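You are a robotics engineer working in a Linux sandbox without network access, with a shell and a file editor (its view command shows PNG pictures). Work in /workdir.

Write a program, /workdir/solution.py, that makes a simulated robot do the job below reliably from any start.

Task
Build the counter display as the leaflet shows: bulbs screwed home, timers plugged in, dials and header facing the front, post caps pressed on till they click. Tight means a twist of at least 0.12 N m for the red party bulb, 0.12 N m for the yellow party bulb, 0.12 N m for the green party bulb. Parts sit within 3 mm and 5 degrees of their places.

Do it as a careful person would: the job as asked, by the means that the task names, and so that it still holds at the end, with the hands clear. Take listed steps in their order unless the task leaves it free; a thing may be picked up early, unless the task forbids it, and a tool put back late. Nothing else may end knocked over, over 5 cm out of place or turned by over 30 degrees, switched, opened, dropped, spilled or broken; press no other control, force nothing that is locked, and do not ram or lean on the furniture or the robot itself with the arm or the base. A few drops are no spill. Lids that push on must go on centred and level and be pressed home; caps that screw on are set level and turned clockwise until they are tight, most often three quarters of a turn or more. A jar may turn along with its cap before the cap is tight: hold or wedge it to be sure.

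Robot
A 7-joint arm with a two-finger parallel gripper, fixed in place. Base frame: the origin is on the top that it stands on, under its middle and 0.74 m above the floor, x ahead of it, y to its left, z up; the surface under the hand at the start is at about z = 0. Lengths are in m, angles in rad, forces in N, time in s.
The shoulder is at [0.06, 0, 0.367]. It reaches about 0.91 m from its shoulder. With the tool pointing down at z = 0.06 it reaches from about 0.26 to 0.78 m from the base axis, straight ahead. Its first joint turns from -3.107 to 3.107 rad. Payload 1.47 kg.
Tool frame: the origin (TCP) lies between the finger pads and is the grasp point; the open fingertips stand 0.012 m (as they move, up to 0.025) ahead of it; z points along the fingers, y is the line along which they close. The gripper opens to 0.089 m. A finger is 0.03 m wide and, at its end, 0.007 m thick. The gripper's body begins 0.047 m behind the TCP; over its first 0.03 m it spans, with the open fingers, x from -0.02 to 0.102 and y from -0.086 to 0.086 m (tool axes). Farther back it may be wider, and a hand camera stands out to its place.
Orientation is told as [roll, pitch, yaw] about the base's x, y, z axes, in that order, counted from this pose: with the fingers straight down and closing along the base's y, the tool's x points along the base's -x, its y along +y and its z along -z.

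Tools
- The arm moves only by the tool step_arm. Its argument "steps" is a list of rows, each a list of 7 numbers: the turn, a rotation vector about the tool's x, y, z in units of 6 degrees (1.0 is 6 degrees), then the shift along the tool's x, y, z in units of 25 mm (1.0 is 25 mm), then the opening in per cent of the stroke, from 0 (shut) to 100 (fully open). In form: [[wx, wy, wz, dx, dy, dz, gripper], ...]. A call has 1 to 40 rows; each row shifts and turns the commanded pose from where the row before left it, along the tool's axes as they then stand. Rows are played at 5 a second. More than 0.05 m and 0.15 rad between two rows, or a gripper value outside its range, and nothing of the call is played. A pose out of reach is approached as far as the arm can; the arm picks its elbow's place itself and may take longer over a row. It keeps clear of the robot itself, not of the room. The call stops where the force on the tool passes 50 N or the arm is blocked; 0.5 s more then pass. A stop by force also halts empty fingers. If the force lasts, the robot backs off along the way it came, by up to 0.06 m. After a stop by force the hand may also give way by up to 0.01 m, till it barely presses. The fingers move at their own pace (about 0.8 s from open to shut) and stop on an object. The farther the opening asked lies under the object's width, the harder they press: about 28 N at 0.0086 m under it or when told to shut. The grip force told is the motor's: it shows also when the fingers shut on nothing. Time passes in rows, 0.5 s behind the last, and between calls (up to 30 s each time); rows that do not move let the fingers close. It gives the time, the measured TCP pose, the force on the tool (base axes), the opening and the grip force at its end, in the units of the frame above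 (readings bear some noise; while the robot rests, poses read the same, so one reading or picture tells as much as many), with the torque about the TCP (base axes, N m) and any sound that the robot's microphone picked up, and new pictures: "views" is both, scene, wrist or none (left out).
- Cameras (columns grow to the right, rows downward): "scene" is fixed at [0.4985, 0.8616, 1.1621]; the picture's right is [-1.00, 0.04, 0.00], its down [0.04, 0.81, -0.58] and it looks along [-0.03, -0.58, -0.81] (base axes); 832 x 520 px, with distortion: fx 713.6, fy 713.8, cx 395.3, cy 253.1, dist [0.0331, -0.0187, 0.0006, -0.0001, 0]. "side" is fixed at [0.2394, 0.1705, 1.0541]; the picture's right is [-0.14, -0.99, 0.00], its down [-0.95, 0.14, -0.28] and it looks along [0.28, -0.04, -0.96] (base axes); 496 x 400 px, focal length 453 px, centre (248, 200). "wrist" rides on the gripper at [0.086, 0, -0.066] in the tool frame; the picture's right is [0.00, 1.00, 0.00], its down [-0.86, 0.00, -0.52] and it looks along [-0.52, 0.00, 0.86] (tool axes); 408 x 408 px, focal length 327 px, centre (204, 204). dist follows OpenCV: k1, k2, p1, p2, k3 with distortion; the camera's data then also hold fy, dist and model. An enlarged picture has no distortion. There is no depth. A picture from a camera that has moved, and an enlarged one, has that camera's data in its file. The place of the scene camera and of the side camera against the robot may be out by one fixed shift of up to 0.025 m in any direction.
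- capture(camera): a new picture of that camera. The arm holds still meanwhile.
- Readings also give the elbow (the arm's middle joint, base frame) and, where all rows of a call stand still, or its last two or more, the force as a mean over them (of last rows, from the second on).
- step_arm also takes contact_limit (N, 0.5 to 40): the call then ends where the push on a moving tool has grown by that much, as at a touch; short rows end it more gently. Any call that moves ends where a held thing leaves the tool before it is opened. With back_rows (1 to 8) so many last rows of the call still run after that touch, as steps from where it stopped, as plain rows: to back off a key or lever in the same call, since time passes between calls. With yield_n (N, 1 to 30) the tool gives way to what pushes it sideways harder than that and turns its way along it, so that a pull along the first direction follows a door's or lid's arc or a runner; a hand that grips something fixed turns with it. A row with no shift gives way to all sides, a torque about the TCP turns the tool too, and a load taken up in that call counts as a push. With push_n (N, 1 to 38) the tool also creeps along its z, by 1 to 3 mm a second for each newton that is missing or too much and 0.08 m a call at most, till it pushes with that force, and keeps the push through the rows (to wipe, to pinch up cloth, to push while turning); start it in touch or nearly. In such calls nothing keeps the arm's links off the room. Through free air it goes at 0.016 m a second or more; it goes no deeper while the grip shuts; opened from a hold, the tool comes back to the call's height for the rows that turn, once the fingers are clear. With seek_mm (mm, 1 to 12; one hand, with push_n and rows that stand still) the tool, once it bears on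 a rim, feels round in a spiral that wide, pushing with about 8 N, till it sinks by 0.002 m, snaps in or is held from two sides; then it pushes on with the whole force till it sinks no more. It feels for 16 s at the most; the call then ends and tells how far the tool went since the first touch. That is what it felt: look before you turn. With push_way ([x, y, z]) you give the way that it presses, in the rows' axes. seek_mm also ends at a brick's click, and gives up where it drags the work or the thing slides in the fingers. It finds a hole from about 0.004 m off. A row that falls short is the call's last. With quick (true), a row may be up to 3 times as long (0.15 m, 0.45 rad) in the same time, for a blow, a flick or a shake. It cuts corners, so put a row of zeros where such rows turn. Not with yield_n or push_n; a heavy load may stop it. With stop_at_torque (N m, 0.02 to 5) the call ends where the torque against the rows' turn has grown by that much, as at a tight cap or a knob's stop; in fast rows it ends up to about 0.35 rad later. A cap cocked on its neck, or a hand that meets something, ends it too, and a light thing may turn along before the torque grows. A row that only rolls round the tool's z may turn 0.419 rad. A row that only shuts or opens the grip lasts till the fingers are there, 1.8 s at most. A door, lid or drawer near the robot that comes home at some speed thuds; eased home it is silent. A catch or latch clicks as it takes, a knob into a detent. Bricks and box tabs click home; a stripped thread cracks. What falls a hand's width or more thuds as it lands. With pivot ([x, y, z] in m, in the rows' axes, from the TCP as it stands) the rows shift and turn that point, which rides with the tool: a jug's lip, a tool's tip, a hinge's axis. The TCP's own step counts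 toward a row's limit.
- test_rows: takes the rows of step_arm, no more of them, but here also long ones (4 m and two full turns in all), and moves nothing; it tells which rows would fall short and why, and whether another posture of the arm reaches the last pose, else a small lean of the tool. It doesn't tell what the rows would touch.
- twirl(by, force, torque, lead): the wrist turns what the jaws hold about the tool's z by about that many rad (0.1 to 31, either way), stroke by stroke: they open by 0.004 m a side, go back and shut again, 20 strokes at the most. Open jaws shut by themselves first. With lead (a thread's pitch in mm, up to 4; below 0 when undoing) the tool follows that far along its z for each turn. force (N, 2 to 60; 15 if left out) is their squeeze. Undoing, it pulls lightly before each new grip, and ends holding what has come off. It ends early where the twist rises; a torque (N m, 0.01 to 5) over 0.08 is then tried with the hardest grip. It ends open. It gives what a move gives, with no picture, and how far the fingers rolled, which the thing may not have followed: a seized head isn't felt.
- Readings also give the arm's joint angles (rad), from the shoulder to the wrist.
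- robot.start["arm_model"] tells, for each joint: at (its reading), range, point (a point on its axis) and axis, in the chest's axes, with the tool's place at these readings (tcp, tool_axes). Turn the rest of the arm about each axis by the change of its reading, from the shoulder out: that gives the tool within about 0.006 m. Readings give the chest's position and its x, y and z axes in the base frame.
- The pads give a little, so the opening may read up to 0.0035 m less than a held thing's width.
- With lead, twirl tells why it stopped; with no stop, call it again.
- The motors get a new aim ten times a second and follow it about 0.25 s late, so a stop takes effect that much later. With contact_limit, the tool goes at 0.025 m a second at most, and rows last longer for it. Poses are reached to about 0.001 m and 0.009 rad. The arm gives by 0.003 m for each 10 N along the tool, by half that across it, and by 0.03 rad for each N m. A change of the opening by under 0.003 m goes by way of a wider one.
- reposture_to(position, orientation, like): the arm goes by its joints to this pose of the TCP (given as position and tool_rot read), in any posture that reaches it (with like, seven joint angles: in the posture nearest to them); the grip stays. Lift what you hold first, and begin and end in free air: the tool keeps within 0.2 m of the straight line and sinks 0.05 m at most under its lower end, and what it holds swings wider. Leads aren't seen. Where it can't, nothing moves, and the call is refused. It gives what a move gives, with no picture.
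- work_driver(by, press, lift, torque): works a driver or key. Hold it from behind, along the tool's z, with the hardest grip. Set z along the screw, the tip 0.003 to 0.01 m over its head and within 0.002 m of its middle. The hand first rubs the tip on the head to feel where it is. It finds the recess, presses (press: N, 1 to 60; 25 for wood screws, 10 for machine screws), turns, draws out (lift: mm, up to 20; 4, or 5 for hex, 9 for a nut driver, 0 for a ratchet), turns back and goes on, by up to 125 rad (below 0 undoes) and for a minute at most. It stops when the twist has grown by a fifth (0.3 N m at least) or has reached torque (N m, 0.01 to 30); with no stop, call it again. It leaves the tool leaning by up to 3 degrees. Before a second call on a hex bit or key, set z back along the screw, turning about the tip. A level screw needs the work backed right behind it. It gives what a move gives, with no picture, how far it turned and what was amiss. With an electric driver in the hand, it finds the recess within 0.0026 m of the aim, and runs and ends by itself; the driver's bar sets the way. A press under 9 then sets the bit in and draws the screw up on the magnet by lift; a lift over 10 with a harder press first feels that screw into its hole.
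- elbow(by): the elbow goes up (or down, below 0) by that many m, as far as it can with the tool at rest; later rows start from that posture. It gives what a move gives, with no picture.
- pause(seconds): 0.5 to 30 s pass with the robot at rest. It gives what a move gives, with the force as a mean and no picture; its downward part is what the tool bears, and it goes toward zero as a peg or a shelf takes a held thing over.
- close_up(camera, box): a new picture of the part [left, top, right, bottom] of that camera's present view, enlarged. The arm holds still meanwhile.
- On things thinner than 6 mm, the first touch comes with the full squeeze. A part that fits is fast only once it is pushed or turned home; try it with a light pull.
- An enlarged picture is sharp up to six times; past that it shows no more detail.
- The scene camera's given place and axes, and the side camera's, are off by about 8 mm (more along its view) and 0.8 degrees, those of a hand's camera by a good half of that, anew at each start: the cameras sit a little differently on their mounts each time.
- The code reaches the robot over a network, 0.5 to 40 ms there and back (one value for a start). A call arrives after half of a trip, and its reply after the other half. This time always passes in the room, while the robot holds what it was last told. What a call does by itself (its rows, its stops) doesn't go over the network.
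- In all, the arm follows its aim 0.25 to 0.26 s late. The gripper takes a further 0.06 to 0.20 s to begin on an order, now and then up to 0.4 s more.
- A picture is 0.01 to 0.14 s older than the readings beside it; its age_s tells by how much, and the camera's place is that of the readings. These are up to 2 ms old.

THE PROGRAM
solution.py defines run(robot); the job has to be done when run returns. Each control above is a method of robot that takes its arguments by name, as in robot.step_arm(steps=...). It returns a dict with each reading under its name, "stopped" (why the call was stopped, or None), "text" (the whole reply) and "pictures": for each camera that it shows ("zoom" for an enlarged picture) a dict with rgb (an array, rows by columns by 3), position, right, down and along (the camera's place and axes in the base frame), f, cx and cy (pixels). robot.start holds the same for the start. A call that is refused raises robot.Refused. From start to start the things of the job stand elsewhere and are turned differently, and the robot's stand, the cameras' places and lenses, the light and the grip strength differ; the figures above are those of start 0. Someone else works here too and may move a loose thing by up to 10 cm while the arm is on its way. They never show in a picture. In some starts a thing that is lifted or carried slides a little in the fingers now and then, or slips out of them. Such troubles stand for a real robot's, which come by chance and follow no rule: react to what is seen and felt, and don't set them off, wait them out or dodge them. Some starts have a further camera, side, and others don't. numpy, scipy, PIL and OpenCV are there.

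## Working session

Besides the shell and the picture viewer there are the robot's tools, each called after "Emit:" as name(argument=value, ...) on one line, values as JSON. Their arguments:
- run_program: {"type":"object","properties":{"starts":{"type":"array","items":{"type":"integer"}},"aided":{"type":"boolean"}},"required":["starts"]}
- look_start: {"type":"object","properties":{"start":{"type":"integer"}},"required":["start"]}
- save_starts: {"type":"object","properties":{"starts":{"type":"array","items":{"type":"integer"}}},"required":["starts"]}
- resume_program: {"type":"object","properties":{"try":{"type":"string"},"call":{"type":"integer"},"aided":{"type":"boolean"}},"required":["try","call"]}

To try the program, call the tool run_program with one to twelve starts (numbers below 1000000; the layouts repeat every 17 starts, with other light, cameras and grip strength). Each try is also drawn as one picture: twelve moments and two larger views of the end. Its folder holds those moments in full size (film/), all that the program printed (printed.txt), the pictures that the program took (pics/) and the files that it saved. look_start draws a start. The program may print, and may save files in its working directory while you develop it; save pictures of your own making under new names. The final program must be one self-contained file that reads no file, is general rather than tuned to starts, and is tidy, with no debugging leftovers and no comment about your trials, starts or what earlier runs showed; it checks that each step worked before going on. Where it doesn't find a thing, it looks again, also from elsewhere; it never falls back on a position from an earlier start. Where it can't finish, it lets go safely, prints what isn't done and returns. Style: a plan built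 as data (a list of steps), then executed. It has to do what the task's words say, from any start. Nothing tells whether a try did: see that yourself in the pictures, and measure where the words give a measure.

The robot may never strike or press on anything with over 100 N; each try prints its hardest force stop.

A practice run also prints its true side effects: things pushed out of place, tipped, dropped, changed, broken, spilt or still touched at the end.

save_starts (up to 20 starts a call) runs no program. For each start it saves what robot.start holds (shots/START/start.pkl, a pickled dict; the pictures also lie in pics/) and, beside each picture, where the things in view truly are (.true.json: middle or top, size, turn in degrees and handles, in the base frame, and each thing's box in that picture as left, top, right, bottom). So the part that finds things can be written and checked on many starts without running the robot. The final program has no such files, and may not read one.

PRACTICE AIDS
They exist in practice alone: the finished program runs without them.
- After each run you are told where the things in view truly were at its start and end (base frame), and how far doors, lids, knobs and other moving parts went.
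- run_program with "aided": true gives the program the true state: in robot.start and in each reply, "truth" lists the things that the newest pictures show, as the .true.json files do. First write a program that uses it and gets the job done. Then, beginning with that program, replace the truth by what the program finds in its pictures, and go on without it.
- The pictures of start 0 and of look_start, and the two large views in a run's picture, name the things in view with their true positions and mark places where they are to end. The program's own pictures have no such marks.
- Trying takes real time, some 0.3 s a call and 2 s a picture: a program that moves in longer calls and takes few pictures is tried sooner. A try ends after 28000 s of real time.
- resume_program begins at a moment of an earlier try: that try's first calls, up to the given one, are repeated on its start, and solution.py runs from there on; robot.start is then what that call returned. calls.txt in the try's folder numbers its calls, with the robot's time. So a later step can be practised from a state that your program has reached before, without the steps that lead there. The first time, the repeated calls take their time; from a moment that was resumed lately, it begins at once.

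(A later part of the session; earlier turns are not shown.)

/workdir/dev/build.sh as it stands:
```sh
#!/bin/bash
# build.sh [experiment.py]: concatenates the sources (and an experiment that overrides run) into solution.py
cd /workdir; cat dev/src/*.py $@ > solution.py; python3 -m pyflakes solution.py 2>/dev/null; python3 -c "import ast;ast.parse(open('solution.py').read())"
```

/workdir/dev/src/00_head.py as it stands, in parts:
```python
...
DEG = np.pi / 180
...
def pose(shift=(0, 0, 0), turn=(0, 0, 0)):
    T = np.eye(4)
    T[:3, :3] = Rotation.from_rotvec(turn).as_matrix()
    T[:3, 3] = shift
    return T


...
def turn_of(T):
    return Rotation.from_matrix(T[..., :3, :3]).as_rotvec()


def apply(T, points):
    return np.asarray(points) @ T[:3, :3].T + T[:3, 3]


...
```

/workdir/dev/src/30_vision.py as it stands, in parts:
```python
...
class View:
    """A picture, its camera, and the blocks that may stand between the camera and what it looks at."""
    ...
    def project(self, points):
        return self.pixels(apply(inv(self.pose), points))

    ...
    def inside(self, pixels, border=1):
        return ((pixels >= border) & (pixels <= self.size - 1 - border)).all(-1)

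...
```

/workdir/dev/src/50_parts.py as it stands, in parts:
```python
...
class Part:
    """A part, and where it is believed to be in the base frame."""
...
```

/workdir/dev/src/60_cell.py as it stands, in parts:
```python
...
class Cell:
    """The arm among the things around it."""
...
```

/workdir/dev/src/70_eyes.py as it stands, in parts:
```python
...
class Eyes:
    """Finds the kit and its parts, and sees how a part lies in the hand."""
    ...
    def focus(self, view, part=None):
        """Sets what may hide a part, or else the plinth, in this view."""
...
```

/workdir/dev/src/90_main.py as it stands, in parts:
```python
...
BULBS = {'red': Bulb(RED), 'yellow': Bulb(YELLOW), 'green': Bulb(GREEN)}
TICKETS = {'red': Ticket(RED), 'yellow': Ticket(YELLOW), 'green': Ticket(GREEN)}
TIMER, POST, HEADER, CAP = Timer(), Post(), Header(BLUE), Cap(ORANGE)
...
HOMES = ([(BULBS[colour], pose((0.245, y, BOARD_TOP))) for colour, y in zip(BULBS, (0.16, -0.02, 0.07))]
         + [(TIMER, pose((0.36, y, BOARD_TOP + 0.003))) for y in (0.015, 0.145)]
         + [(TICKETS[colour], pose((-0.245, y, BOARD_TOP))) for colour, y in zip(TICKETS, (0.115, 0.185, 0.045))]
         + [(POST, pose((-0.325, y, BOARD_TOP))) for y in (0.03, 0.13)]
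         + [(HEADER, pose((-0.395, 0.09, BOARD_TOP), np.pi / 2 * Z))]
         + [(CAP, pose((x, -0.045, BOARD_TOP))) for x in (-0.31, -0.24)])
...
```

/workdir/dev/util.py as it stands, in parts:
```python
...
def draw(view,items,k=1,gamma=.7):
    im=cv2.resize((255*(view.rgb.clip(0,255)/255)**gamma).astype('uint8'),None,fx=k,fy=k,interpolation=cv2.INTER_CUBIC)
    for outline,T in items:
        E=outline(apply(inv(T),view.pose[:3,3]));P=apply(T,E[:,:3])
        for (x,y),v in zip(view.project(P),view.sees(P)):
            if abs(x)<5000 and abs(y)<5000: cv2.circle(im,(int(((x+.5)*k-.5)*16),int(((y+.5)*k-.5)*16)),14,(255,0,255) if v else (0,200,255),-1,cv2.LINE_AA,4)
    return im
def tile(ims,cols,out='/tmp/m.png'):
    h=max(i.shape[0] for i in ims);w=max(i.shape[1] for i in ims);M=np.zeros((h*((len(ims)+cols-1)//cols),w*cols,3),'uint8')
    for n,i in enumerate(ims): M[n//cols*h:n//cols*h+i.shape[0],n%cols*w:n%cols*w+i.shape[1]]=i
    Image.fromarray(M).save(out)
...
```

```bash
cd /workdir && cat dev/src/80_build.py dev/src/90_main.py dev/aid.py
```

```text
# ---------------------------------------------------------------- handling the parts

@dataclass
class Step:
    """Which kind of part goes where and how.  `mouth` is its pose in the kit frame as it enters its seat."""
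    title: str
    kind: Kind
    mouth: np.ndarray
    method: str
    part: Part = None


class Builder:
    HOVER, LIFT, APPROACH = 0.06, 0.04, 0.025

    def __init__(self, robot):
        self.arm = Arm(robot)
        self.cell = Cell(self.arm)
        self.eyes = Eyes(self.cell)
        self.grip = self.taken_from = None

    def perform(self, step):
        """Carries out a step, trying again when something goes wrong; True once it is seen to be done."""
        for _ in range(6):
            try:
                if not self.cell.held:
                    self.fetch(step)
                getattr(self, step.method)(step)
                return True
            except Trouble as trouble:
                print(f'{step.title}: {trouble}')
                if isinstance(trouble, Lost):
                    self.cell.held.pose = self.arm.tool @ self.cell.hold
                    self.cell.carry(None, None)
                    self.arm.width = 0.0
        return False

    # ------------------------------------------------------------ picking up

    def seat_paths(self, step, hold):
        """For each way round that the part may sit, its pose at the mouth and the tool's path in and away."""
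        mouths = np.array([self.cell.kit @ step.mouth @ turn for turn in step.kind.alike])
        tools = mouths @ inv(hold)
        seated = raised(tools, -step.kind.depth)
        return mouths, np.stack([raised(tools, self.APPROACH), seated, seated @ pose(-0.04 * Z)], axis=1)

    def best_seat(self, step, part, hold, width):
        """The cheapest way round to seat a part held like this: the cost, and its pose at the mouth."""
        mouths, paths = self.seat_paths(step, hold)
        costs = self.cell.rate(paths, hand_balls(width + 0.008), self.cell.blocks(part))
        return costs.min(), mouths[costs.argmin()]

    def choose(self, step):
        """The part and the grip that suit both its present place and its seat best."""
        cell, options = self.cell, []
        for part in cell.parts:
            if part.kind is step.kind and not part.fitted:
                grips = part.kind.grips()
                tools = np.array([grip.on(part) for grip in grips])
                paths = np.stack([tools @ pose(-self.HOVER * Z), tools, raised(tools, self.LIFT)], axis=1)
                costs = cell.rate(paths, hand_balls(grips[0].opening), cell.blocks(part))
                options += [(cost + grip.cost, part, grip) for cost, grip in zip(costs, grips) if np.isfinite(cost)]
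        best = (np.inf, None, None)
        for cost, part, grip in sorted(options, key=lambda option: option[0]):
            if cost + 0.3 > best[0]:
                break
            seat_cost, mouth = self.best_seat(step, part, inv(grip.tool), grip.width)
            if (cost + seat_cost < best[0] and self.arm.can_reach(grip.on(part))
                    and self.arm.can_reach(raised(mouth, -step.kind.depth) @ grip.tool)):
                best = (cost + seat_cost, part, grip)
        return best[1:]

    def fetch(self, step):
        arm, cell, eyes = self.arm, self.cell, self.eyes
        for _ in range(5):
            part, grip = self.choose(step)
            if part is None:
                for part in cell.parts:
                    if part.kind is step.kind and not part.fitted:
                        eyes.search(part)
                continue
            planned = part.pose
            cell.open_to(grip.opening)
            cell.travel(grip.on(part) @ pose(-self.HOVER * Z))
            if not eyes.spot(part, eyes.view()):
                eyes.search(part)
            elif np.all(np.less(apart(planned, part.pose), (0.004, 0.1))):
                return self.take(step, part, grip)
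        raise Trouble('it cannot be picked up')

    def take(self, step, part, grip):
        arm, target = self.arm, grip.on(part)
        if not arm.move(target @ pose(-0.05 * Z), target, pace=0.005, contact_limit=5):
            arm.glide(target @ pose(-self.HOVER * Z))
            raise Trouble('the hand met something on its way to the part')
        error = apply(inv(arm.tool), target[:3, 3]) * (1, 0, 1)
        arm.set_opening(0.0)
        if not 0.55 * grip.width < arm.gap < grip.width + 0.002:
            arm.set_opening(grip.opening)
            arm.glide(target @ pose(-self.HOVER * Z))
            raise Trouble('the fingers did not close on the part')
        step.part, self.grip, self.taken_from, arm.width = part, grip, part.pose, grip.width
        self.cell.carry(part, pose(error) @ inv(grip.tool))
        arm.glide(raised(arm.tool, self.LIFT), pace=0.008)

    # ------------------------------------------------------------ seating

    def put(self, *poses, **options):
        """Moves the held part through poses; True if nothing stopped it."""
        return self.arm.move(*(T @ inv(self.cell.hold) for T in poses), **options)

    def sunk(self, mouth):
        return mouth[2, 3] - (self.arm.tool @ self.cell.hold)[2, 3]

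    def line_up(self, step):
        """Brings the held part over its seat and looks how it lies in the hand; gives its pose at the mouth."""
        cell = self.cell
        for _ in range(3):
            hold, kit = cell.hold, cell.kit
            cost, mouth = self.best_seat(step, cell.held, hold, self.grip.width)
            if not np.isfinite(cost):
                break
            cell.travel(raised(mouth, self.APPROACH) @ inv(hold))
            self.eyes.check_plinth(self.eyes.check_hold())
            if np.all(np.less(apart(hold, cell.hold), (0.008, 0.06))):
                return cell.kit @ inv(kit) @ mouth
        self.put_back()
        raise Trouble('it lies badly in the hand')

    def enter(self, step):
        """Lowers the held part into the mouth of its seat, feeling for it if need be."""
        mouth = self.line_up(step)
        along = unit(np.cross(self.arm.tool[:3, 1], Z))
        for x, y in ((0, 0), (1, 0), (-1, 0), (0, 1), (0, -1), (2, 0), (-2, 0)):
            aim = pose(0.0018 * (x * along + y * np.cross(Z, along))) @ mouth
            self.put(raised(aim, 0.004), pace=0.008)
            self.put(raised(aim, -0.007), pace=0.0015, contact_limit=4)
            if self.sunk(mouth) > 0.004:
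                return mouth
            self.put(raised(aim, 0.004))
        self.put(raised(mouth, self.APPROACH))
        raise Trouble('it does not find its seat')

    def push_home(self, step, mouth, slack=0.002):
        """Pushes the part down as far as it goes with the force that suits it."""
        arm, depth = self.arm, step.kind.depth
        if depth - self.sunk(mouth) > 0.015:
            arm.move(raised(arm.tool, self.sunk(mouth) - depth + 0.005), pace=0.005, contact_limit=step.kind.push)
        for _ in range(3):
            arm.move(raised(arm.tool, self.sunk(mouth) - depth - 0.012), pace=0.002, contact_limit=step.kind.push)
            if self.sunk(mouth) > depth - slack:
                break

    def let_go(self):
        arm, part = self.arm, self.cell.held
        part.pose = arm.tool @ self.cell.hold
        self.cell.carry(None, None)
        arm.set_opening(self.grip.width + 0.009)

    def withdraw(self, distance=0.055):
        arm = self.arm
        goal = arm.tool @ pose(-distance * Z)
        arm.glide(goal, pace=0.015)
        if apart(arm.tool, goal)[0] > 0.004:
            arm.glide(goal, pace=0.015)

    def put_back(self):
        """Sets the held part down where it was taken from."""
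        self.cell.travel(raised(self.taken_from, self.LIFT) @ inv(self.cell.hold))
        self.put(raised(self.taken_from, -0.01), pace=0.003, contact_limit=3)
        self.let_go()
        self.withdraw()

    def confirm(self, step, sunk=None):
        """Checks in a picture that the part sits in its place."""
        part, eyes = step.part, self.eyes
        goal = raised(self.cell.kit @ step.mouth, -(sunk or step.kind.depth))
        view = eyes.view()
        for side in (0, 2, 4, None):
            found = recognise(eyes.focus(view, part), part.kind, part.pose, 0.004)
            if found:
                part.pose = found[0]
                if misplacement(part, goal) < 1:
                    part.fitted = True
                    return
            if side is not None:
                view = eyes.look_at(apply(goal, part.kind.anchor), 0.2, side, 30 * DEG, part)
        raise Trouble('it does not sit in its place')

    def press(self, point, force):
        """Presses on a point of the kit with the tips of the shut fingers."""
        arm, cell = self.arm, self.cell
        cell.open_to(0.0)
        leans = [spin(axis, lean) for axis in (X, Y) for lean in both_ways(0, 12, 24)]
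        tools = np.array([cell.kit @ hand_pose(point, side) @ lean @ pose(-tip_reach(0) * Z)
                          for side in (0, np.pi) for lean in leans])
        costs = cell.rate(np.stack([raised(tools, 0.03), raised(tools, 0.016)], axis=1), hand_balls(0), cell.blocks())
        tool = tools[np.argmin(costs + 3 * np.array([tilt_of(T @ DOWN) for T in tools]))]
        cell.travel(raised(tool, 0.03))
        for _ in range(3):
            arm.move(raised(tool, -0.015), pace=0.003, contact_limit=force)
            if arm.clicked:
                break
        arm.glide(raised(tool, 0.05), pace=0.015)

    def screw_in(self, step):
        arm, kind = self.arm, step.kind
        mouth = self.enter(step)
        self.push_home(step, mouth)
        if tilt_of(arm.tool @ DOWN) > 1.5 * DEG:
            self.let_go()
            self.withdraw()
            self.cell.open_to(0.056)
            tools = np.array([hand_pose(apply(step.part.pose, kind.anchor) + 0.003 * Z, side)
                              for side in np.arange(12) * 30 * DEG])
            paths = np.stack([raised(tools, self.HOVER), tools], axis=1)
            tool = tools[self.cell.rate(paths, hand_balls(0.056), self.cell.blocks(step.part)).argmin()]
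            self.cell.travel(raised(tool, self.HOVER))
            arm.picture()
            arm.glide(tool, pace=0.01)
        self.cell.carry(None, None)
        arm.width, tight = 0.0, False
        for _ in range(4):
            arm.note(arm.robot.twirl(by=25, force=15, torque=0.3, lead=3))
            tight = 'rose to the torque' in str(arm.stopped)
            if tight:
                break
        arm.opening = arm.gap
        step.part.pose = raised(mouth, -kind.SCREWED)
        self.withdraw()
        if not tight:
            raise Trouble('it does not get tight')
        self.confirm(step, kind.SCREWED)

    def slot_in(self, step):
        self.push_home(step, self.enter(step))
        self.let_go()
        self.withdraw()
        self.confirm(step)

    def click_in(self, step):
        """Seats a part that clicks home; what the grip does not manage, the fingertips do from above."""
        kind, self.arm.clicked = step.kind, False
        mouth = self.enter(step)
        self.push_home(step, mouth, slack=0.008)
        self.let_go()
        self.withdraw()
        if not self.arm.clicked:
            self.press(apply(raised(step.mouth, -kind.depth), kind.BUTTON), kind.PRESS)
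            self.cell.open_to(0.06)
        step.part.pose = raised(mouth, -kind.depth)
        self.confirm(step)
        if not self.arm.clicked:
            print(f'{step.title}: it sits home, but no click was heard')

    def slide_in(self, step):
        """Hooks one lower corner of the header into its groove, brings it up against it, levels it and lowers it."""
        arm, corner = self.arm, -step.kind.HALF * X
        mouth = self.line_up(step)

        def hung(x, z, tilt=3 * DEG):
            return mouth @ pose(corner + (x, 0, z), -tilt * Y) @ pose(-corner)

        def corner_at():
            return apply(inv(mouth) @ arm.tool @ self.cell.hold, corner) - corner

        self.put(hung(0.003, 0.006), pace=0.006, turn=0.02)
        hooked = self.put(hung(0.003, -0.007), pace=0.0015, contact_limit=3)
        if hooked and not self.put(hung(-0.007, -0.007), pace=0.0007, contact_limit=1.5):
            x = corner_at()[0]
            self.put(hung(x, -0.007, 0), turn=0.006, contact_limit=3)
            if self.put(hung(x, -0.02, 0), pace=0.002, contact_limit=4):
                self.push_home(step, mouth)
                self.let_go()
                self.withdraw()
                return self.confirm(step)
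        arm.glide(raised(arm.tool, 0.03), pace=0.008)
        raise Trouble('it does not find the grooves')


def misplacement(part, goal):
    """How far a part is from its place, as a share of what is allowed: 3 mm and 5 degrees."""
    distance = norm(apply(part.pose, part.kind.anchor) - apply(goal, part.kind.anchor))
    angle = tilt_of(part.pose) if isinstance(part.kind, Bulb) else min(
        apart(part.pose, goal @ turn)[1] for turn in part.kind.alike)
    return max(distance / 0.003, angle / (5 * DEG))


# ---------------------------------------------------------------- the job

BULBS = {'red': Bulb(RED), 'yellow': Bulb(YELLOW), 'green': Bulb(GREEN)}
TICKETS = {'red': Ticket(RED), 'yellow': Ticket(YELLOW), 'green': Ticket(GREEN)}
TIMER, POST, HEADER, CAP = Timer(), Post(), Header(BLUE), Cap(ORANGE)
SIDES = ('left', 'right')
POST_TOP = PLINTH_TOP + Post.LENGTH

# The places that the kit board has for its parts; they only tell where to look first.
HOMES = ([(BULBS[colour], pose((0.245, y, BOARD_TOP))) for colour, y in zip(BULBS, (0.16, -0.02, 0.07))]
         + [(TIMER, pose((0.36, y, BOARD_TOP + 0.003))) for y in (0.015, 0.145)]
         + [(TICKETS[colour], pose((-0.245, y, BOARD_TOP))) for colour, y in zip(TICKETS, (0.115, 0.185, 0.045))]
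         + [(POST, pose((-0.325, y, BOARD_TOP))) for y in (0.03, 0.13)]
         + [(HEADER, pose((-0.395, 0.09, BOARD_TOP), np.pi / 2 * Z))]
         + [(CAP, pose((x, -0.045, BOARD_TOP))) for x in (-0.31, -0.24)])


def make_plan():
    """The leaflet's steps in their order."""
    return ([Step(f'screw in the {colour} bulb', BULBS[colour], pose(top), 'screw_in')
             for colour, top in zip(BULBS, LAMPS)]
            + [Step(f'plug in the {side} timer', TIMER, pose(top), 'click_in') for side, top in zip(SIDES, OUTLETS)]
            + [Step(f'slot in the {colour} ticket', TICKETS[colour], pose(top), 'slot_in')
               for colour, top in zip(TICKETS, SLOTS)]
            + [Step(f'stand up the {side} post', POST, pose(top) @ turn, 'slot_in')
               for side, top, turn in zip(SIDES, SLEEVES, turns(2))]
            + [Step('slide in the header', HEADER, pose((0, SLEEVES[0][1], POST_TOP)), 'slide_in')]
            + [Step(f'press on the {side} cap', CAP, pose((*top[:2], POST_TOP)), 'click_in')
               for side, top in zip(SIDES, SLEEVES)])


def run(robot):
    plan, builder = make_plan(), Builder(robot)
    builder.eyes.survey(HOMES)
    for step in plan:
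        if not builder.perform(step):
            break


import pickle,time,traceback
np.set_printoptions(suppress=True,precision=1,linewidth=170)
LAY=[(.4428,.0809,-135),(.4074,.0452,-135),(.256,.12,-90),(.256,.32,-90),(.256,-.18,-90),(.256,.02,-90)]
NAMES={**{k:c+' party bulb' for c,k in BULBS.items()},**{k:c+' price ticket' for c,k in TICKETS.items()},TIMER:'dial timer',POST:'grooved post',HEADER:'header board',CAP:'post cap'}
MID={Bulb:.0392,Timer:.028,Ticket:.018,Post:.0885,Header:.065,Cap:.009}
class Spy:
    """Logs what truly happens."""
    def __init__(self,robot):
        self._r=robot;self.start=robot.start;self.Refused=robot.Refused;self.n=0;self.things=[dict(t) for t in robot.start.get('truth',[])];self.rel=None;self.time=0;self.builder=None;self.t0=time.time();self.pics=0
    def __getattr__(self,name):
        f=getattr(self._r,name)
        def call(**kw):
            self.n+=1;self.pics+=name in('capture','close_up')
            try: r=f(**kw)
            except self.Refused as e: print('  ~refused',self.n,name,str(e)[:200]);raise
            self.watch(name,r);return r
        return call
    def kit(self,p): 
        K=self.builder.cell.board;return (1000*apply(inv(K),p)).round() if K is not None else p
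    def watch(self,name,r):
        self.time=r.get('time',self.time)
        if r.get('heard'): print('  ~heard',self.n,name,r['heard'])
        if r.get('stopped') and 'as much as was asked' not in r['stopped'] and 'torque asked' not in r['stopped']: print('  ~stopped',self.n,name,r['stopped'][:150])
        if 'truth' not in r: return
        cell=self.builder.cell;arm=cell.arm
        tool=pose(r['position'], Rotation.from_euler('xyz', r['tool_rot']).as_rotvec()) @ DOWN if 'position' in r else arm.tool
        held=cell.held;used=set()
        if held is None: self.rel=None
        for t in r['truth']:
            same=[(norm(np.subtract(o['centre'],t['centre'])),i) for i,o in enumerate(self.things) if o['name']==t['name'] and i not in used]
            rel=apply(inv(tool),t['centre'])
            inhand=held is not None and NAMES[held.kind]==t['name'] and norm(rel-apply(cell.hold,MID[type(held.kind)]*Z))<0.035
            if inhand and self.rel is not None: i=self.rel[0]
            else:
                same=[x for x in same if self.rel is None or x[1]!=self.rel[0]] or same
                if not same or (min(same)[0]>0.03 and len([o for o in self.things if o['name']==t['name']])<sum(NAMES[k]==t['name'] for k,_ in HOMES)): self.things.append(dict(t));used.add(len(self.things)-1);continue
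                i=min(same)[1]
            used.add(i);o=self.things[i];d=norm(np.subtract(o['centre'],t['centre']))
            if inhand:
                if self.rel is None: self.rel=(i,rel)
                if norm(rel-self.rel[1])>0.0025: print('  ~slide',self.n,name,t['name'],(1000*(rel-self.rel[1])).round(1),'tilt',t['tilt']);self.rel=(i,rel)
            elif (d>0.0045 or abs(t['tilt']-o['tilt'])>3) and name!='twirl': print('  ~moved',self.n,name,'t=%.0f'%self.time,t['name'],self.kit(o['centre']),'->',self.kit(t['centre']),'yaw',o['yaw'],t['yaw'],'tilt',t['tilt'],'tcp',self.kit(tool[:3,3]))
            self.things[i]=dict(t)
    def err(self,part):
        c=apply(part.pose,MID[type(part.kind)]*Z);ts=[t for t in self.things if t['name']==NAMES[part.kind]]
        if not ts: return ''
        t=min(ts,key=lambda t:norm(c-t['centre']));yaw=np.arctan2(part.pose[1,0],part.pose[0,0])
        per=2*np.pi/len(part.kind.alike);dy=(yaw-t['yaw']*DEG+per/2)%per-per/2
        return 'err %s yaw %s tilt %.1f/%d'%(1000*(c-t['centre']),'-' if isinstance(part.kind,Bulb) else round(dy/DEG),tilt_of(part.pose)/DEG,t['tilt'])
def wrap_method(cls,name,after):
    f=getattr(cls,name)
    def g(self,*a,**k):
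        r=f(self,*a,**k);after(self,r,*a);return r
    setattr(cls,name,g)
SPY=None;LAST={};DUMP=[]
_fit=fit
def fit(*a,**k):
    LAST['fit']=r=_fit(*a,**k);return r
_View=View.__init__
def _vi(self,picture,*a):
    _View(self,picture,*a);self.n=SPY.n if SPY else 0;self.picture=picture
View.__init__=_vi
def dump(tag,eyes,views,part):
    cell=eyes.cell;ix=lambda p:None if p is None else cell.parts.index(p)
    pickle.dump(dict(tag=tag,views=[(v.picture,v.fingers) for v in views],mount=eyes.mount,balance=eyes.balance,kit=cell.kit,board=cell.board,poses=[p.pose for p in cell.parts],fitted=[p.fitted for p in cell.parts],part=ix(part),held=ix(cell.held),hold=cell.hold,tool=cell.arm.tool,gap=cell.arm.gap,truth=[dict(t) for t in SPY.things]),open('d%04d_%s%s.pkl'%(views[0].n,tag,'' if part is None else ix(part)),'wb'))
_spot=Eyes.spot
def spot(self,part,view):
    dump('spot',self,[view],part);t=time.process_time();r=_spot(self,part,view);q=settle(view,part.kind,part.pose,0)[1]
    print(' spot',view.n,NAMES[part.kind],r,SPY.err(part),'sup %.2f n %d'%(q.support,q.count),'cpu %.1f'%(time.process_time()-t));return r
Eyes.spot=spot
_view=Eyes.view
def view_(self,box=None):
    v=_view(self,box);DUMP.append(v);del DUMP[:-4];return v
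Eyes.view=view_
_ch=Eyes.check_hold
def ch(self):
    h=self.cell.hold;r=_ch(self);cell=self.cell;h2=cell.hold;cell.hold=h;dump('hold',self,[v for v in DUMP if v.n>=r.n],cell.held);cell.hold=h2
    cell.held.pose=self.arm.tool@cell.hold
    print(' hold',r.n,'foot shift',1000*(cell.hold-h)[:3,3],'turn',turn_of(cell.hold@inv(h))/DEG,SPY.err(cell.held),'sup %.2f n %d'%(LAST['fit'].support,LAST['fit'].count));return r
Eyes.check_hold=ch
_cp=Eyes.check_plinth
def cp(self,view):
    k=self.cell.kit;_cp(self,view);d=1000*(inv(k)@self.cell.kit)[:2,3]
    if norm(d)>0.5 or LAST['fit'].support<0.5: print('  plinth',d,'sup %.2f n %d'%(LAST['fit'].support,LAST['fit'].count))
Eyes.check_plinth=cp
wrap_method(Builder,'choose',lambda s,r,step:print(' choose',SPY.n,None if r[0] is None else 'lean %d roll %d'%(round(tilt_of(r[1].tool@DOWN)/DEG),round(r[1].roll/DEG))))
wrap_method(Builder,'push_home',lambda s,r,step,mouth:print(' sunk',SPY.n,'%.1f of %.1f'%(1000*s.sunk(mouth),1000*step.kind.depth)))
_mis=misplacement
def misplacement(part,goal):
    r=_mis(part,goal);dump('confirm',SPY.builder.eyes,DUMP[-1:],part);print(' confirm',SPY.n,'%.2f'%r,SPY.err(part),'sup %.2f n %d'%(LAST['fit'].support,LAST['fit'].count));return r
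_put=Builder.put
def put(self,*a,**k):
    r=_put(self,*a,**k)
    if not r: print('  touch',SPY.n,'foot',1000*apply(inv(self.cell.kit),(self.arm.tool@self.cell.hold)[:3,3]))
    return r
Builder.put=put
wrap_method(Eyes,'align',lambda s,r,views:print(' align',len(views),'sup %.2f n %d'%(r.support,r.count),'kit',1000*s.cell.kit[:2,3],'%.2f'%(np.arctan2(s.cell.kit[1,0],s.cell.kit[0,0])/DEG),'mount',1000*s.mount[:3,3],1000*turn_of(s.mount)))
def setup(robot):
    global SPY
    SPY=Spy(robot);SPY.builder=b=Builder(SPY);return b
def run(robot):
    builder=setup(robot);plan=make_plan();builder.eyes.survey(HOMES);bad=[]
    for step in plan:
        if ONLY and not any(w in step.title for w in ONLY): continue
        print('==',step.title,'call',SPY.n,'t=%.0f'%SPY.time)
        if not builder.perform(step):
            bad.append(step.title)
            if builder.cell.held: builder.put_back()
    print('\n'*40+' '*2900+'NOT DONE',bad,'real',round(time.time()-SPY.t0),'pics',SPY.pics)
ONLY=()
```

```bash
cd /workdir && head -c 1500 runs/015_start9/calls.txt; echo; sed -n '296,310p' runs/015_start9/calls.txt | cut -c1-300; ls runs/015_start9 | head -30; ls runs/015_start9/pics | wc -l; cat dev/util.py; cat dev/mont.py
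```

```text
1 0.1 s capture
2 6.2 s reposture_to
3 6.2 s capture
4 14.9 s reposture_to
5 14.9 s capture
6 19.6 s reposture_to
7 19.6 s capture
8 23.8 s reposture_to
9 23.9 s capture
10 30.7 s reposture_to
11 30.7 s capture
12 35.1 s reposture_to
13 35.1 s capture
14 40.5 s test_rows
15 40.5 s test_rows
16 41.6 s step_arm
17 45.7 s reposture_to
18 45.7 s capture
19 46.2 s test_rows
20 46.3 s test_rows
21 49.1 s reposture_to
22 49.1 s capture
23 52.1 s step_arm
24 53.9 s step_arm
25 55.6 s step_arm
26 59.9 s reposture_to
27 60.8 s step_arm
28 60.8 s capture
29 60.9 s close_up
30 62.2 s step_arm
31 64.3 s step_arm
32 65.7 s step_arm
33 129.9 s twirl
34 153.8 s twirl
35 155.2 s step_arm
36 155.2 s capture
37 155.7 s test_rows
38 155.7 s test_rows
39 156.8 s step_arm
40 160.0 s step_arm
41 162.0 s reposture_to
42 162.0 s capture
43 162.7 s test_rows
44 162.7 s test_rows
45 165.6 s reposture_to
46 165.6 s capture
47 168.7 s step_arm
48 170.3 s step_arm
49 172.1 s step_arm
50 175.5 s step_arm
51 177.7 s reposture_to
52 177.7 s capture
53 178.5 s close_up
54 180.5 s step_arm
55 182.4 s step_arm
56 183.9 s step_arm
57 184.8 s step_arm
58 186.1 s step_arm
59 187.3 s step_arm
60 190.7 s reposture_to
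61 190.7 s capture
62 192.6 s step_arm
63 266.3 s twirl
64 267.6 s step_arm
65 267.6 s capture
66 267.9 s test_rows
67 267.9 s test_rows
68 269.2 s step_arm
69 272.8 s step_arm
70 275.2 s reposture_to
71 275.2 s capture
72 275.6 s test_rows
73 275.6 s test_rows
74 278.5 s reposture_to
75 278.5 s capture
296 719.7 s test_rows
297 719.8 s test_rows
298 719.8 s test_rows
299 725.4 s reposture_to
300 725.5 s capture
301 728.8 s step_arm
302 729.9 s step_arm
303 731.8 s step_arm
304 733.1 s step_arm
305 734.3 s test_rows
306 734.4 s test_rows
307 738.0 s reposture_to
308 738.0 s capture
309 739.7 s test_rows
310 739.7 s test_rows
calls.txt
d0005_spot0.pkl
d0005_spot1.pkl
d0005_spot2.pkl
d0005_spot3.pkl
d0005_spot4.pkl
d0013_spot10.pkl
d0013_spot11.pkl
d0013_spot12.pkl
d0013_spot5.pkl
d0013_spot6.pkl
d0013_spot7.pkl
d0013_spot8.pkl
d0013_spot9.pkl
d0018_spot0.pkl
d0022_spot0.pkl
d0028_hold0.pkl
d0036_confirm0.pkl
d0042_spot1.pkl
d0046_spot1.pkl
d0052_hold1.pkl
d0065_confirm1.pkl
d0071_spot2.pkl
d0075_spot2.pkl
d0081_hold2.pkl
d0089_confirm2.pkl
d0093_spot4.pkl
d0099_hold4.pkl
d0113_confirm4.pkl
d0115_confirm4.pkl
402
import sys,pickle,time,json,glob; sys.path.insert(0,'/workdir')
from solution import *
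from PIL import Image
np.set_printoptions(suppress=True,precision=2,linewidth=170)
def draw(view,items,k=1,gamma=.7):
    im=cv2.resize((255*(view.rgb.clip(0,255)/255)**gamma).astype('uint8'),None,fx=k,fy=k,interpolation=cv2.INTER_CUBIC)
    for outline,T in items:
        E=outline(apply(inv(T),view.pose[:3,3]));P=apply(T,E[:,:3])
        for (x,y),v in zip(view.project(P),view.sees(P)):
            if abs(x)<5000 and abs(y)<5000: cv2.circle(im,(int(((x+.5)*k-.5)*16),int(((y+.5)*k-.5)*16)),14,(255,0,255) if v else (0,200,255),-1,cv2.LINE_AA,4)
    return im
def tile(ims,cols,out='/tmp/m.png'):
    h=max(i.shape[0] for i in ims);w=max(i.shape[1] for i in ims);M=np.zeros((h*((len(ims)+cols-1)//cols),w*cols,3),'uint8')
    for n,i in enumerate(ims): M[n//cols*h:n//cols*h+i.shape[0],n%cols*w:n%cols*w+i.shape[1]]=i
    Image.fromarray(M).save(out)
LAYOUT={**{s:(.4428,.0809,-135) for s in(0,1,5,8,9,16)},**{s:(.4074,.0452,-135) for s in(6,10,11)},**{s:(.256,.12,-90) for s in(2,4)},**{s:(.256,.32,-90) for s in(3,12,13,15)},7:(.256,-.18,-90),14:(.256,.02,-90)}
def true_kit(s):
    x,y,a=LAYOUT[s%17];return pose((x,y,0),a*DEG*Z)
import sys
from PIL import Image, ImageDraw
def mont(files,out,cols=4,w=480,crop=True):
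    ims=[]
    for f in files:
        im=Image.open(f).convert('RGB')
        if crop and im.width>im.height:
            d=(im.width-im.height)//2; im=im.crop((d,0,d+im.height,im.height))
        h=int(w*im.height/im.width); im=im.resize((w,h),Image.LANCZOS)
        ImageDraw.Draw(im).text((3,3),f.split('/')[-1],fill=(255,255,0)); ims.append(im)
    h=max(i.height for i in ims); rows=(len(ims)+cols-1)//cols
    M=Image.new('RGB',(cols*w,rows*h))
    for i,im in enumerate(ims): M.paste(im,(i%cols*w,i//cols*h))
    M.save(out)
if __name__=='__main__':
    mont(sys.argv[4:],'/tmp/m.png',int(sys.argv[1]),int(sys.argv[2]),sys.argv[3]=='c')
```

View /workdir/runs/015_start9/film.png

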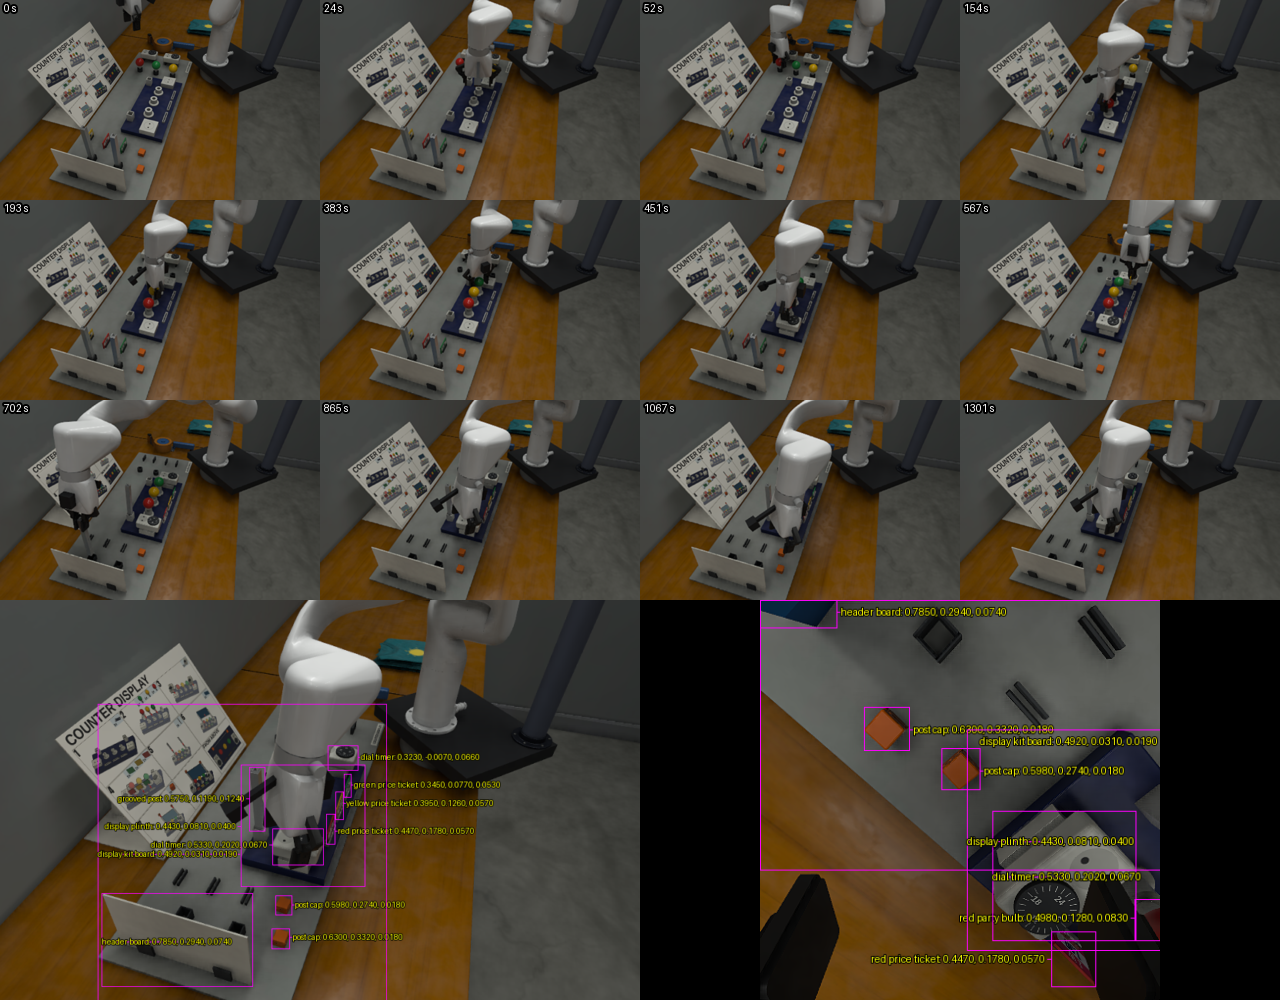

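```bash
cd /workdir && bash dev/build.sh && cat > dev/dump.py <<'EOF'
from util import *
class FakeArm: pass
def load(f):
    d=pickle.load(open(f,'rb'));cell=Cell.__new__(Cell);cell.kit,cell.board=d['kit'],d['board']
    cell.parts=[Part(k,T,fi) for (k,_),T,fi in zip(HOMES,d['poses'],d['fitted'])]
    cell.held=None if d['held'] is None else cell.parts[d['held']];cell.hold=d['hold'];cell.arm=FakeArm();cell.arm.tool=d['tool'];cell.arm.gap=d['gap']
    eyes=Eyes(cell);eyes.mount,eyes.balance=d['mount'],d['balance'];part=None if d['part'] is None else cell.parts[d['part']];views=[]
    for pic,fingers in d['views']:
        v=View(pic,eyes.mount,eyes.balance);v.fingers=fingers;views.append(eyes.focus(v,part))
    return d,eyes,views,part
NAMES={**{k:c+' party bulb' for c,k in BULBS.items()},**{k:c+' price ticket' for c,k in TICKETS.items()},TIMER:'dial timer',POST:'grooved post',HEADER:'header board',CAP:'post cap'}
MID={Bulb:.0392,Timer:.028,Ticket:.018,Post:.0885,Header:.065,Cap:.009}
def truth(d,part,T=None):
    T=part.pose if T is None else T;c=apply(T,MID[type(part.kind)]*Z)
    t=min([t for t in d['truth'] if t['name']==NAMES[part.kind]],key=lambda t:norm(c-t['centre']))
    return t,pose(t['centre'],t['yaw']*DEG*Z)@pose(-MID[type(part.kind)]*Z)
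def err(d,part,T=None):
    T=part.pose if T is None else T;t,G=truth(d,part,T);c=apply(T,MID[type(part.kind)]*Z)
    return 'err(own) %s turn %s tilt/%d'%(1000*G[:3,:3].T@(c-t['centre']),turn_of(inv(G)@T)/DEG,t['tilt'])
EOF
cd dev && python3 -c "
from dump import *
ims=[]
for f in ['d0180_hold5','d0204_hold6','d0234_hold7']:
    d,eyes,views,part=load('../runs/015_start9/%s.pkl'%f)
    T=d['tool']@d['hold'];print(f,err(d,part,T),len(views))
    for v in views[:2]: ims.append(draw(v,[(part.kind.outline,T)],1.3))
tile(ims,4)
print(truth(d,part)[0])
"; ls ../runs/015_start9 | grep -E 'hold|confirm' | tr '\n' ' '
```

```text
d0180_hold5 err(own) [-1.97  0.54  0.09] turn [-0.11  0.11 -0.18] tilt/0 2
d0204_hold6 err(own) [-1.52  0.22 -1.7 ] turn [ 0.07 -0.02 -0.11] tilt/0 2
d0234_hold7 err(own) [-0.29  0.18 -0.61] turn [  0.09  -0.2  179.78] tilt/0 2
{'name': 'green price ticket', 'centre': [0.347, 0.077, 0.088], 'size': [0.05, 0.003, 0.036], 'yaw': 45.0, 'tilt': 0, 'foot_top_z': [0.07, 0.106]}
d0028_hold0.pkl d0036_confirm0.pkl d0052_hold1.pkl d0065_confirm1.pkl d0081_hold2.pkl d0089_confirm2.pkl d0099_hold4.pkl d0113_confirm4.pkl d0115_confirm4.pkl d0117_confirm4.pkl d0119_confirm4.pkl d0129_hold4.pkl d0142_confirm4.pkl d0158_hold3.pkl d0164_confirm3.pkl d0180_hold5.pkl d0183_hold5.pkl d0192_confirm5.pkl d0204_hold6.pkl d0208_hold6.pkl d0217_confirm6.pkl d0234_hold7.pkl d0244_confirm7.pkl d0256_hold8.pkl d0264_confirm8.pkl d0267_confirm8.pkl d0271_confirm8.pkl d0275_confirm8.pkl d0286_hold9.pkl d0294_confirm9.pkl 
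```

View /tmp/m.png

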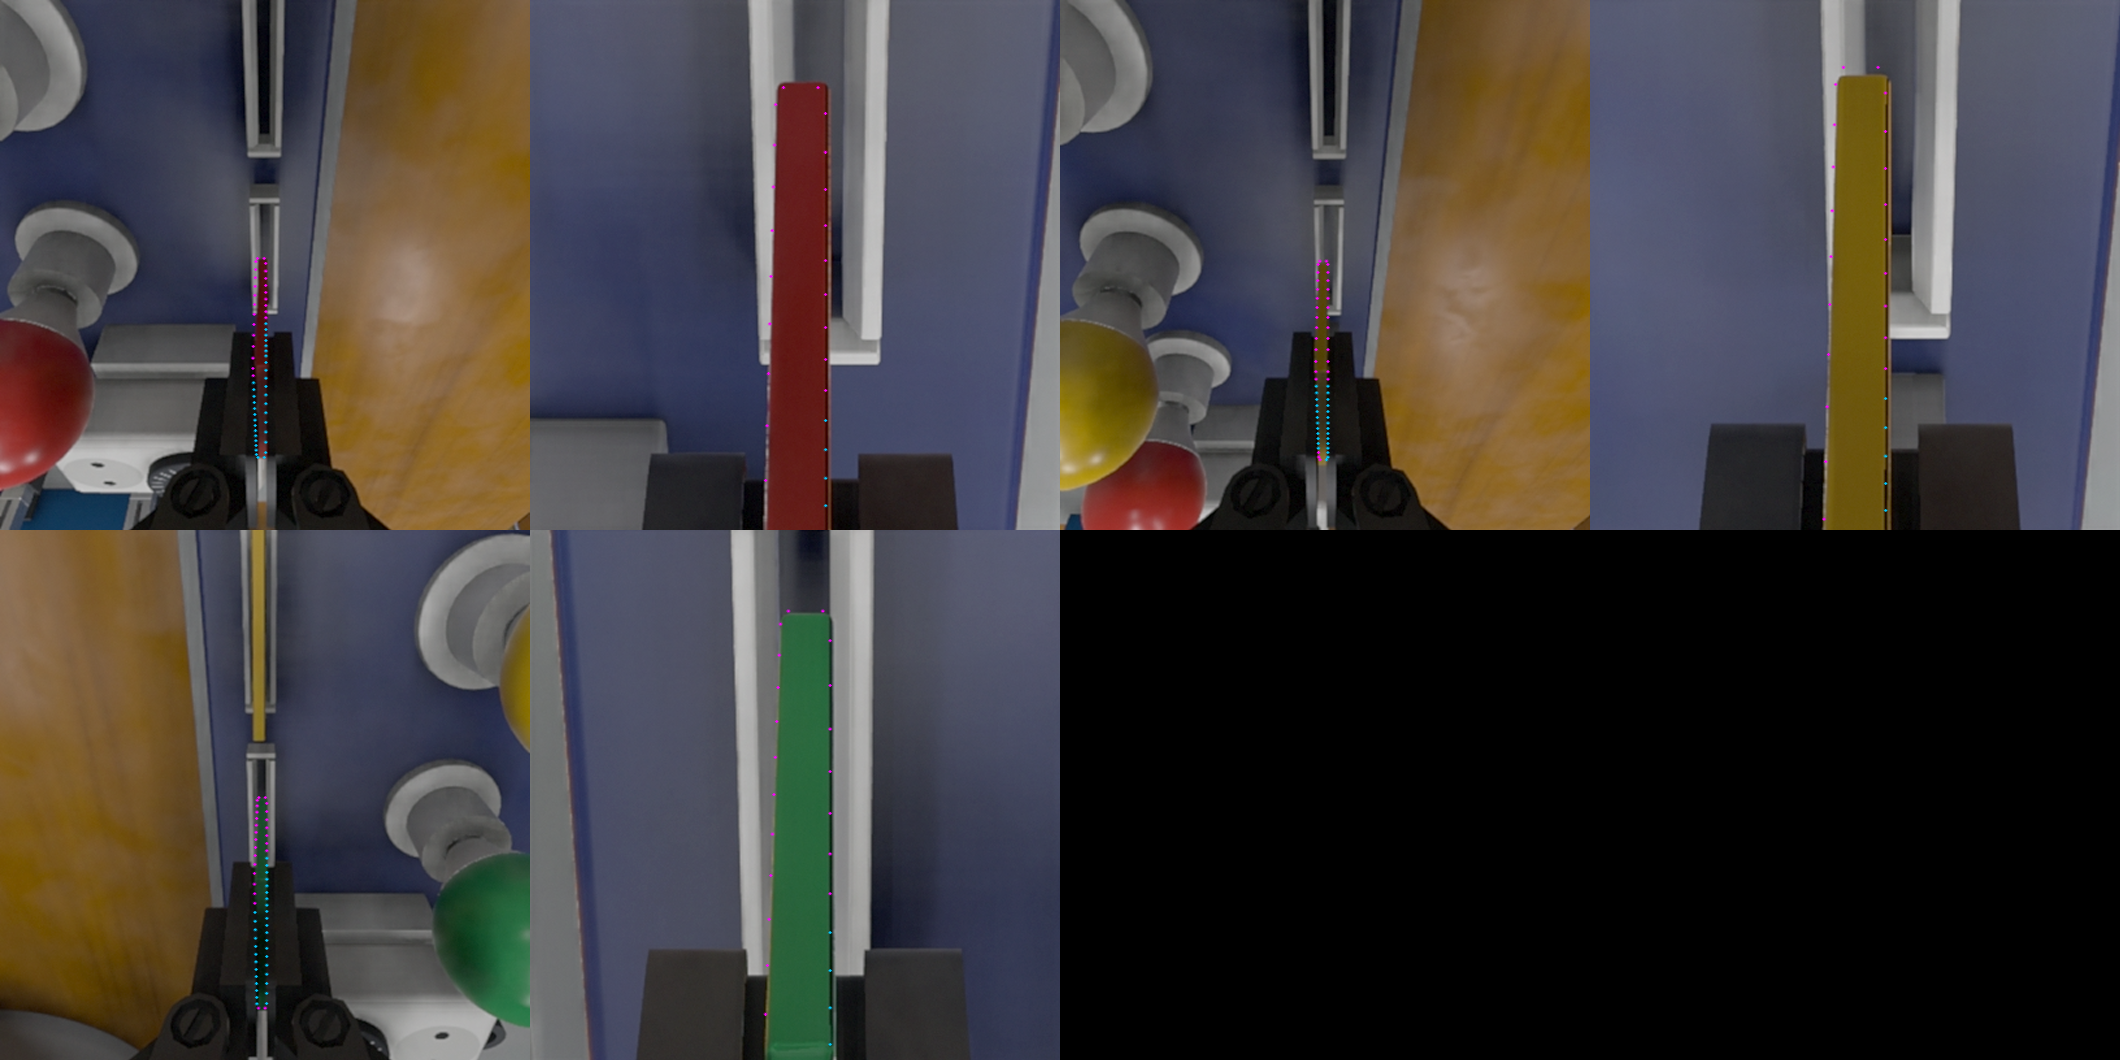

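```bash
cd /workdir/dev && python3 -c "
from dump import *
import os
ims=[]
fs=sorted(glob.glob('../runs/015_start9/d*.pkl'))
rows=[]
for f in fs:
    d,eyes,views,part=load(f);v=views[0]
    for i in (5,6):
        T=d['poses'][i];e=apply(inv(T),v.pose[:3,3]);c=apply(T,.018*Z)
        if v.inside(v.project(c),30) and abs(e[1])/norm(e)>.3: rows.append((np.sign(e[1]),abs(e[1])/norm(e)**3,f,i))
for s in (-1,1):
    seen=set()
    for _,q,f,i in sorted([r for r in rows if r[0]==s],key=lambda r:-r[1]):
        if f[:25] in seen or len(seen)>=3: continue
        seen.add(f[:25]);d,eyes,views,part=load(f);v=views[0];x,y=v.project(apply(d['poses'][i],.018*Z)).astype(int)
        im=draw(v,[],1);im=np.pad(im,((60,60),(60,60),(0,0)))[y:y+120,x:x+120];ims.append(cv2.resize(im,None,fx=3,fy=3,interpolation=cv2.INTER_CUBIC));print(s,f,i)
tile(ims,3)
"
```

```text
-1 ../runs/015_start9/d0170_spot5.pkl 6
-1 ../runs/015_start9/d0174_spot5.pkl 6
-1 ../runs/015_start9/d0117_confirm4.pkl 5
1 ../runs/015_start9/d0267_confirm8.pkl 5
1 ../runs/015_start9/d0264_confirm8.pkl 5
1 ../runs/015_start9/d0256_hold8.pkl 5
```

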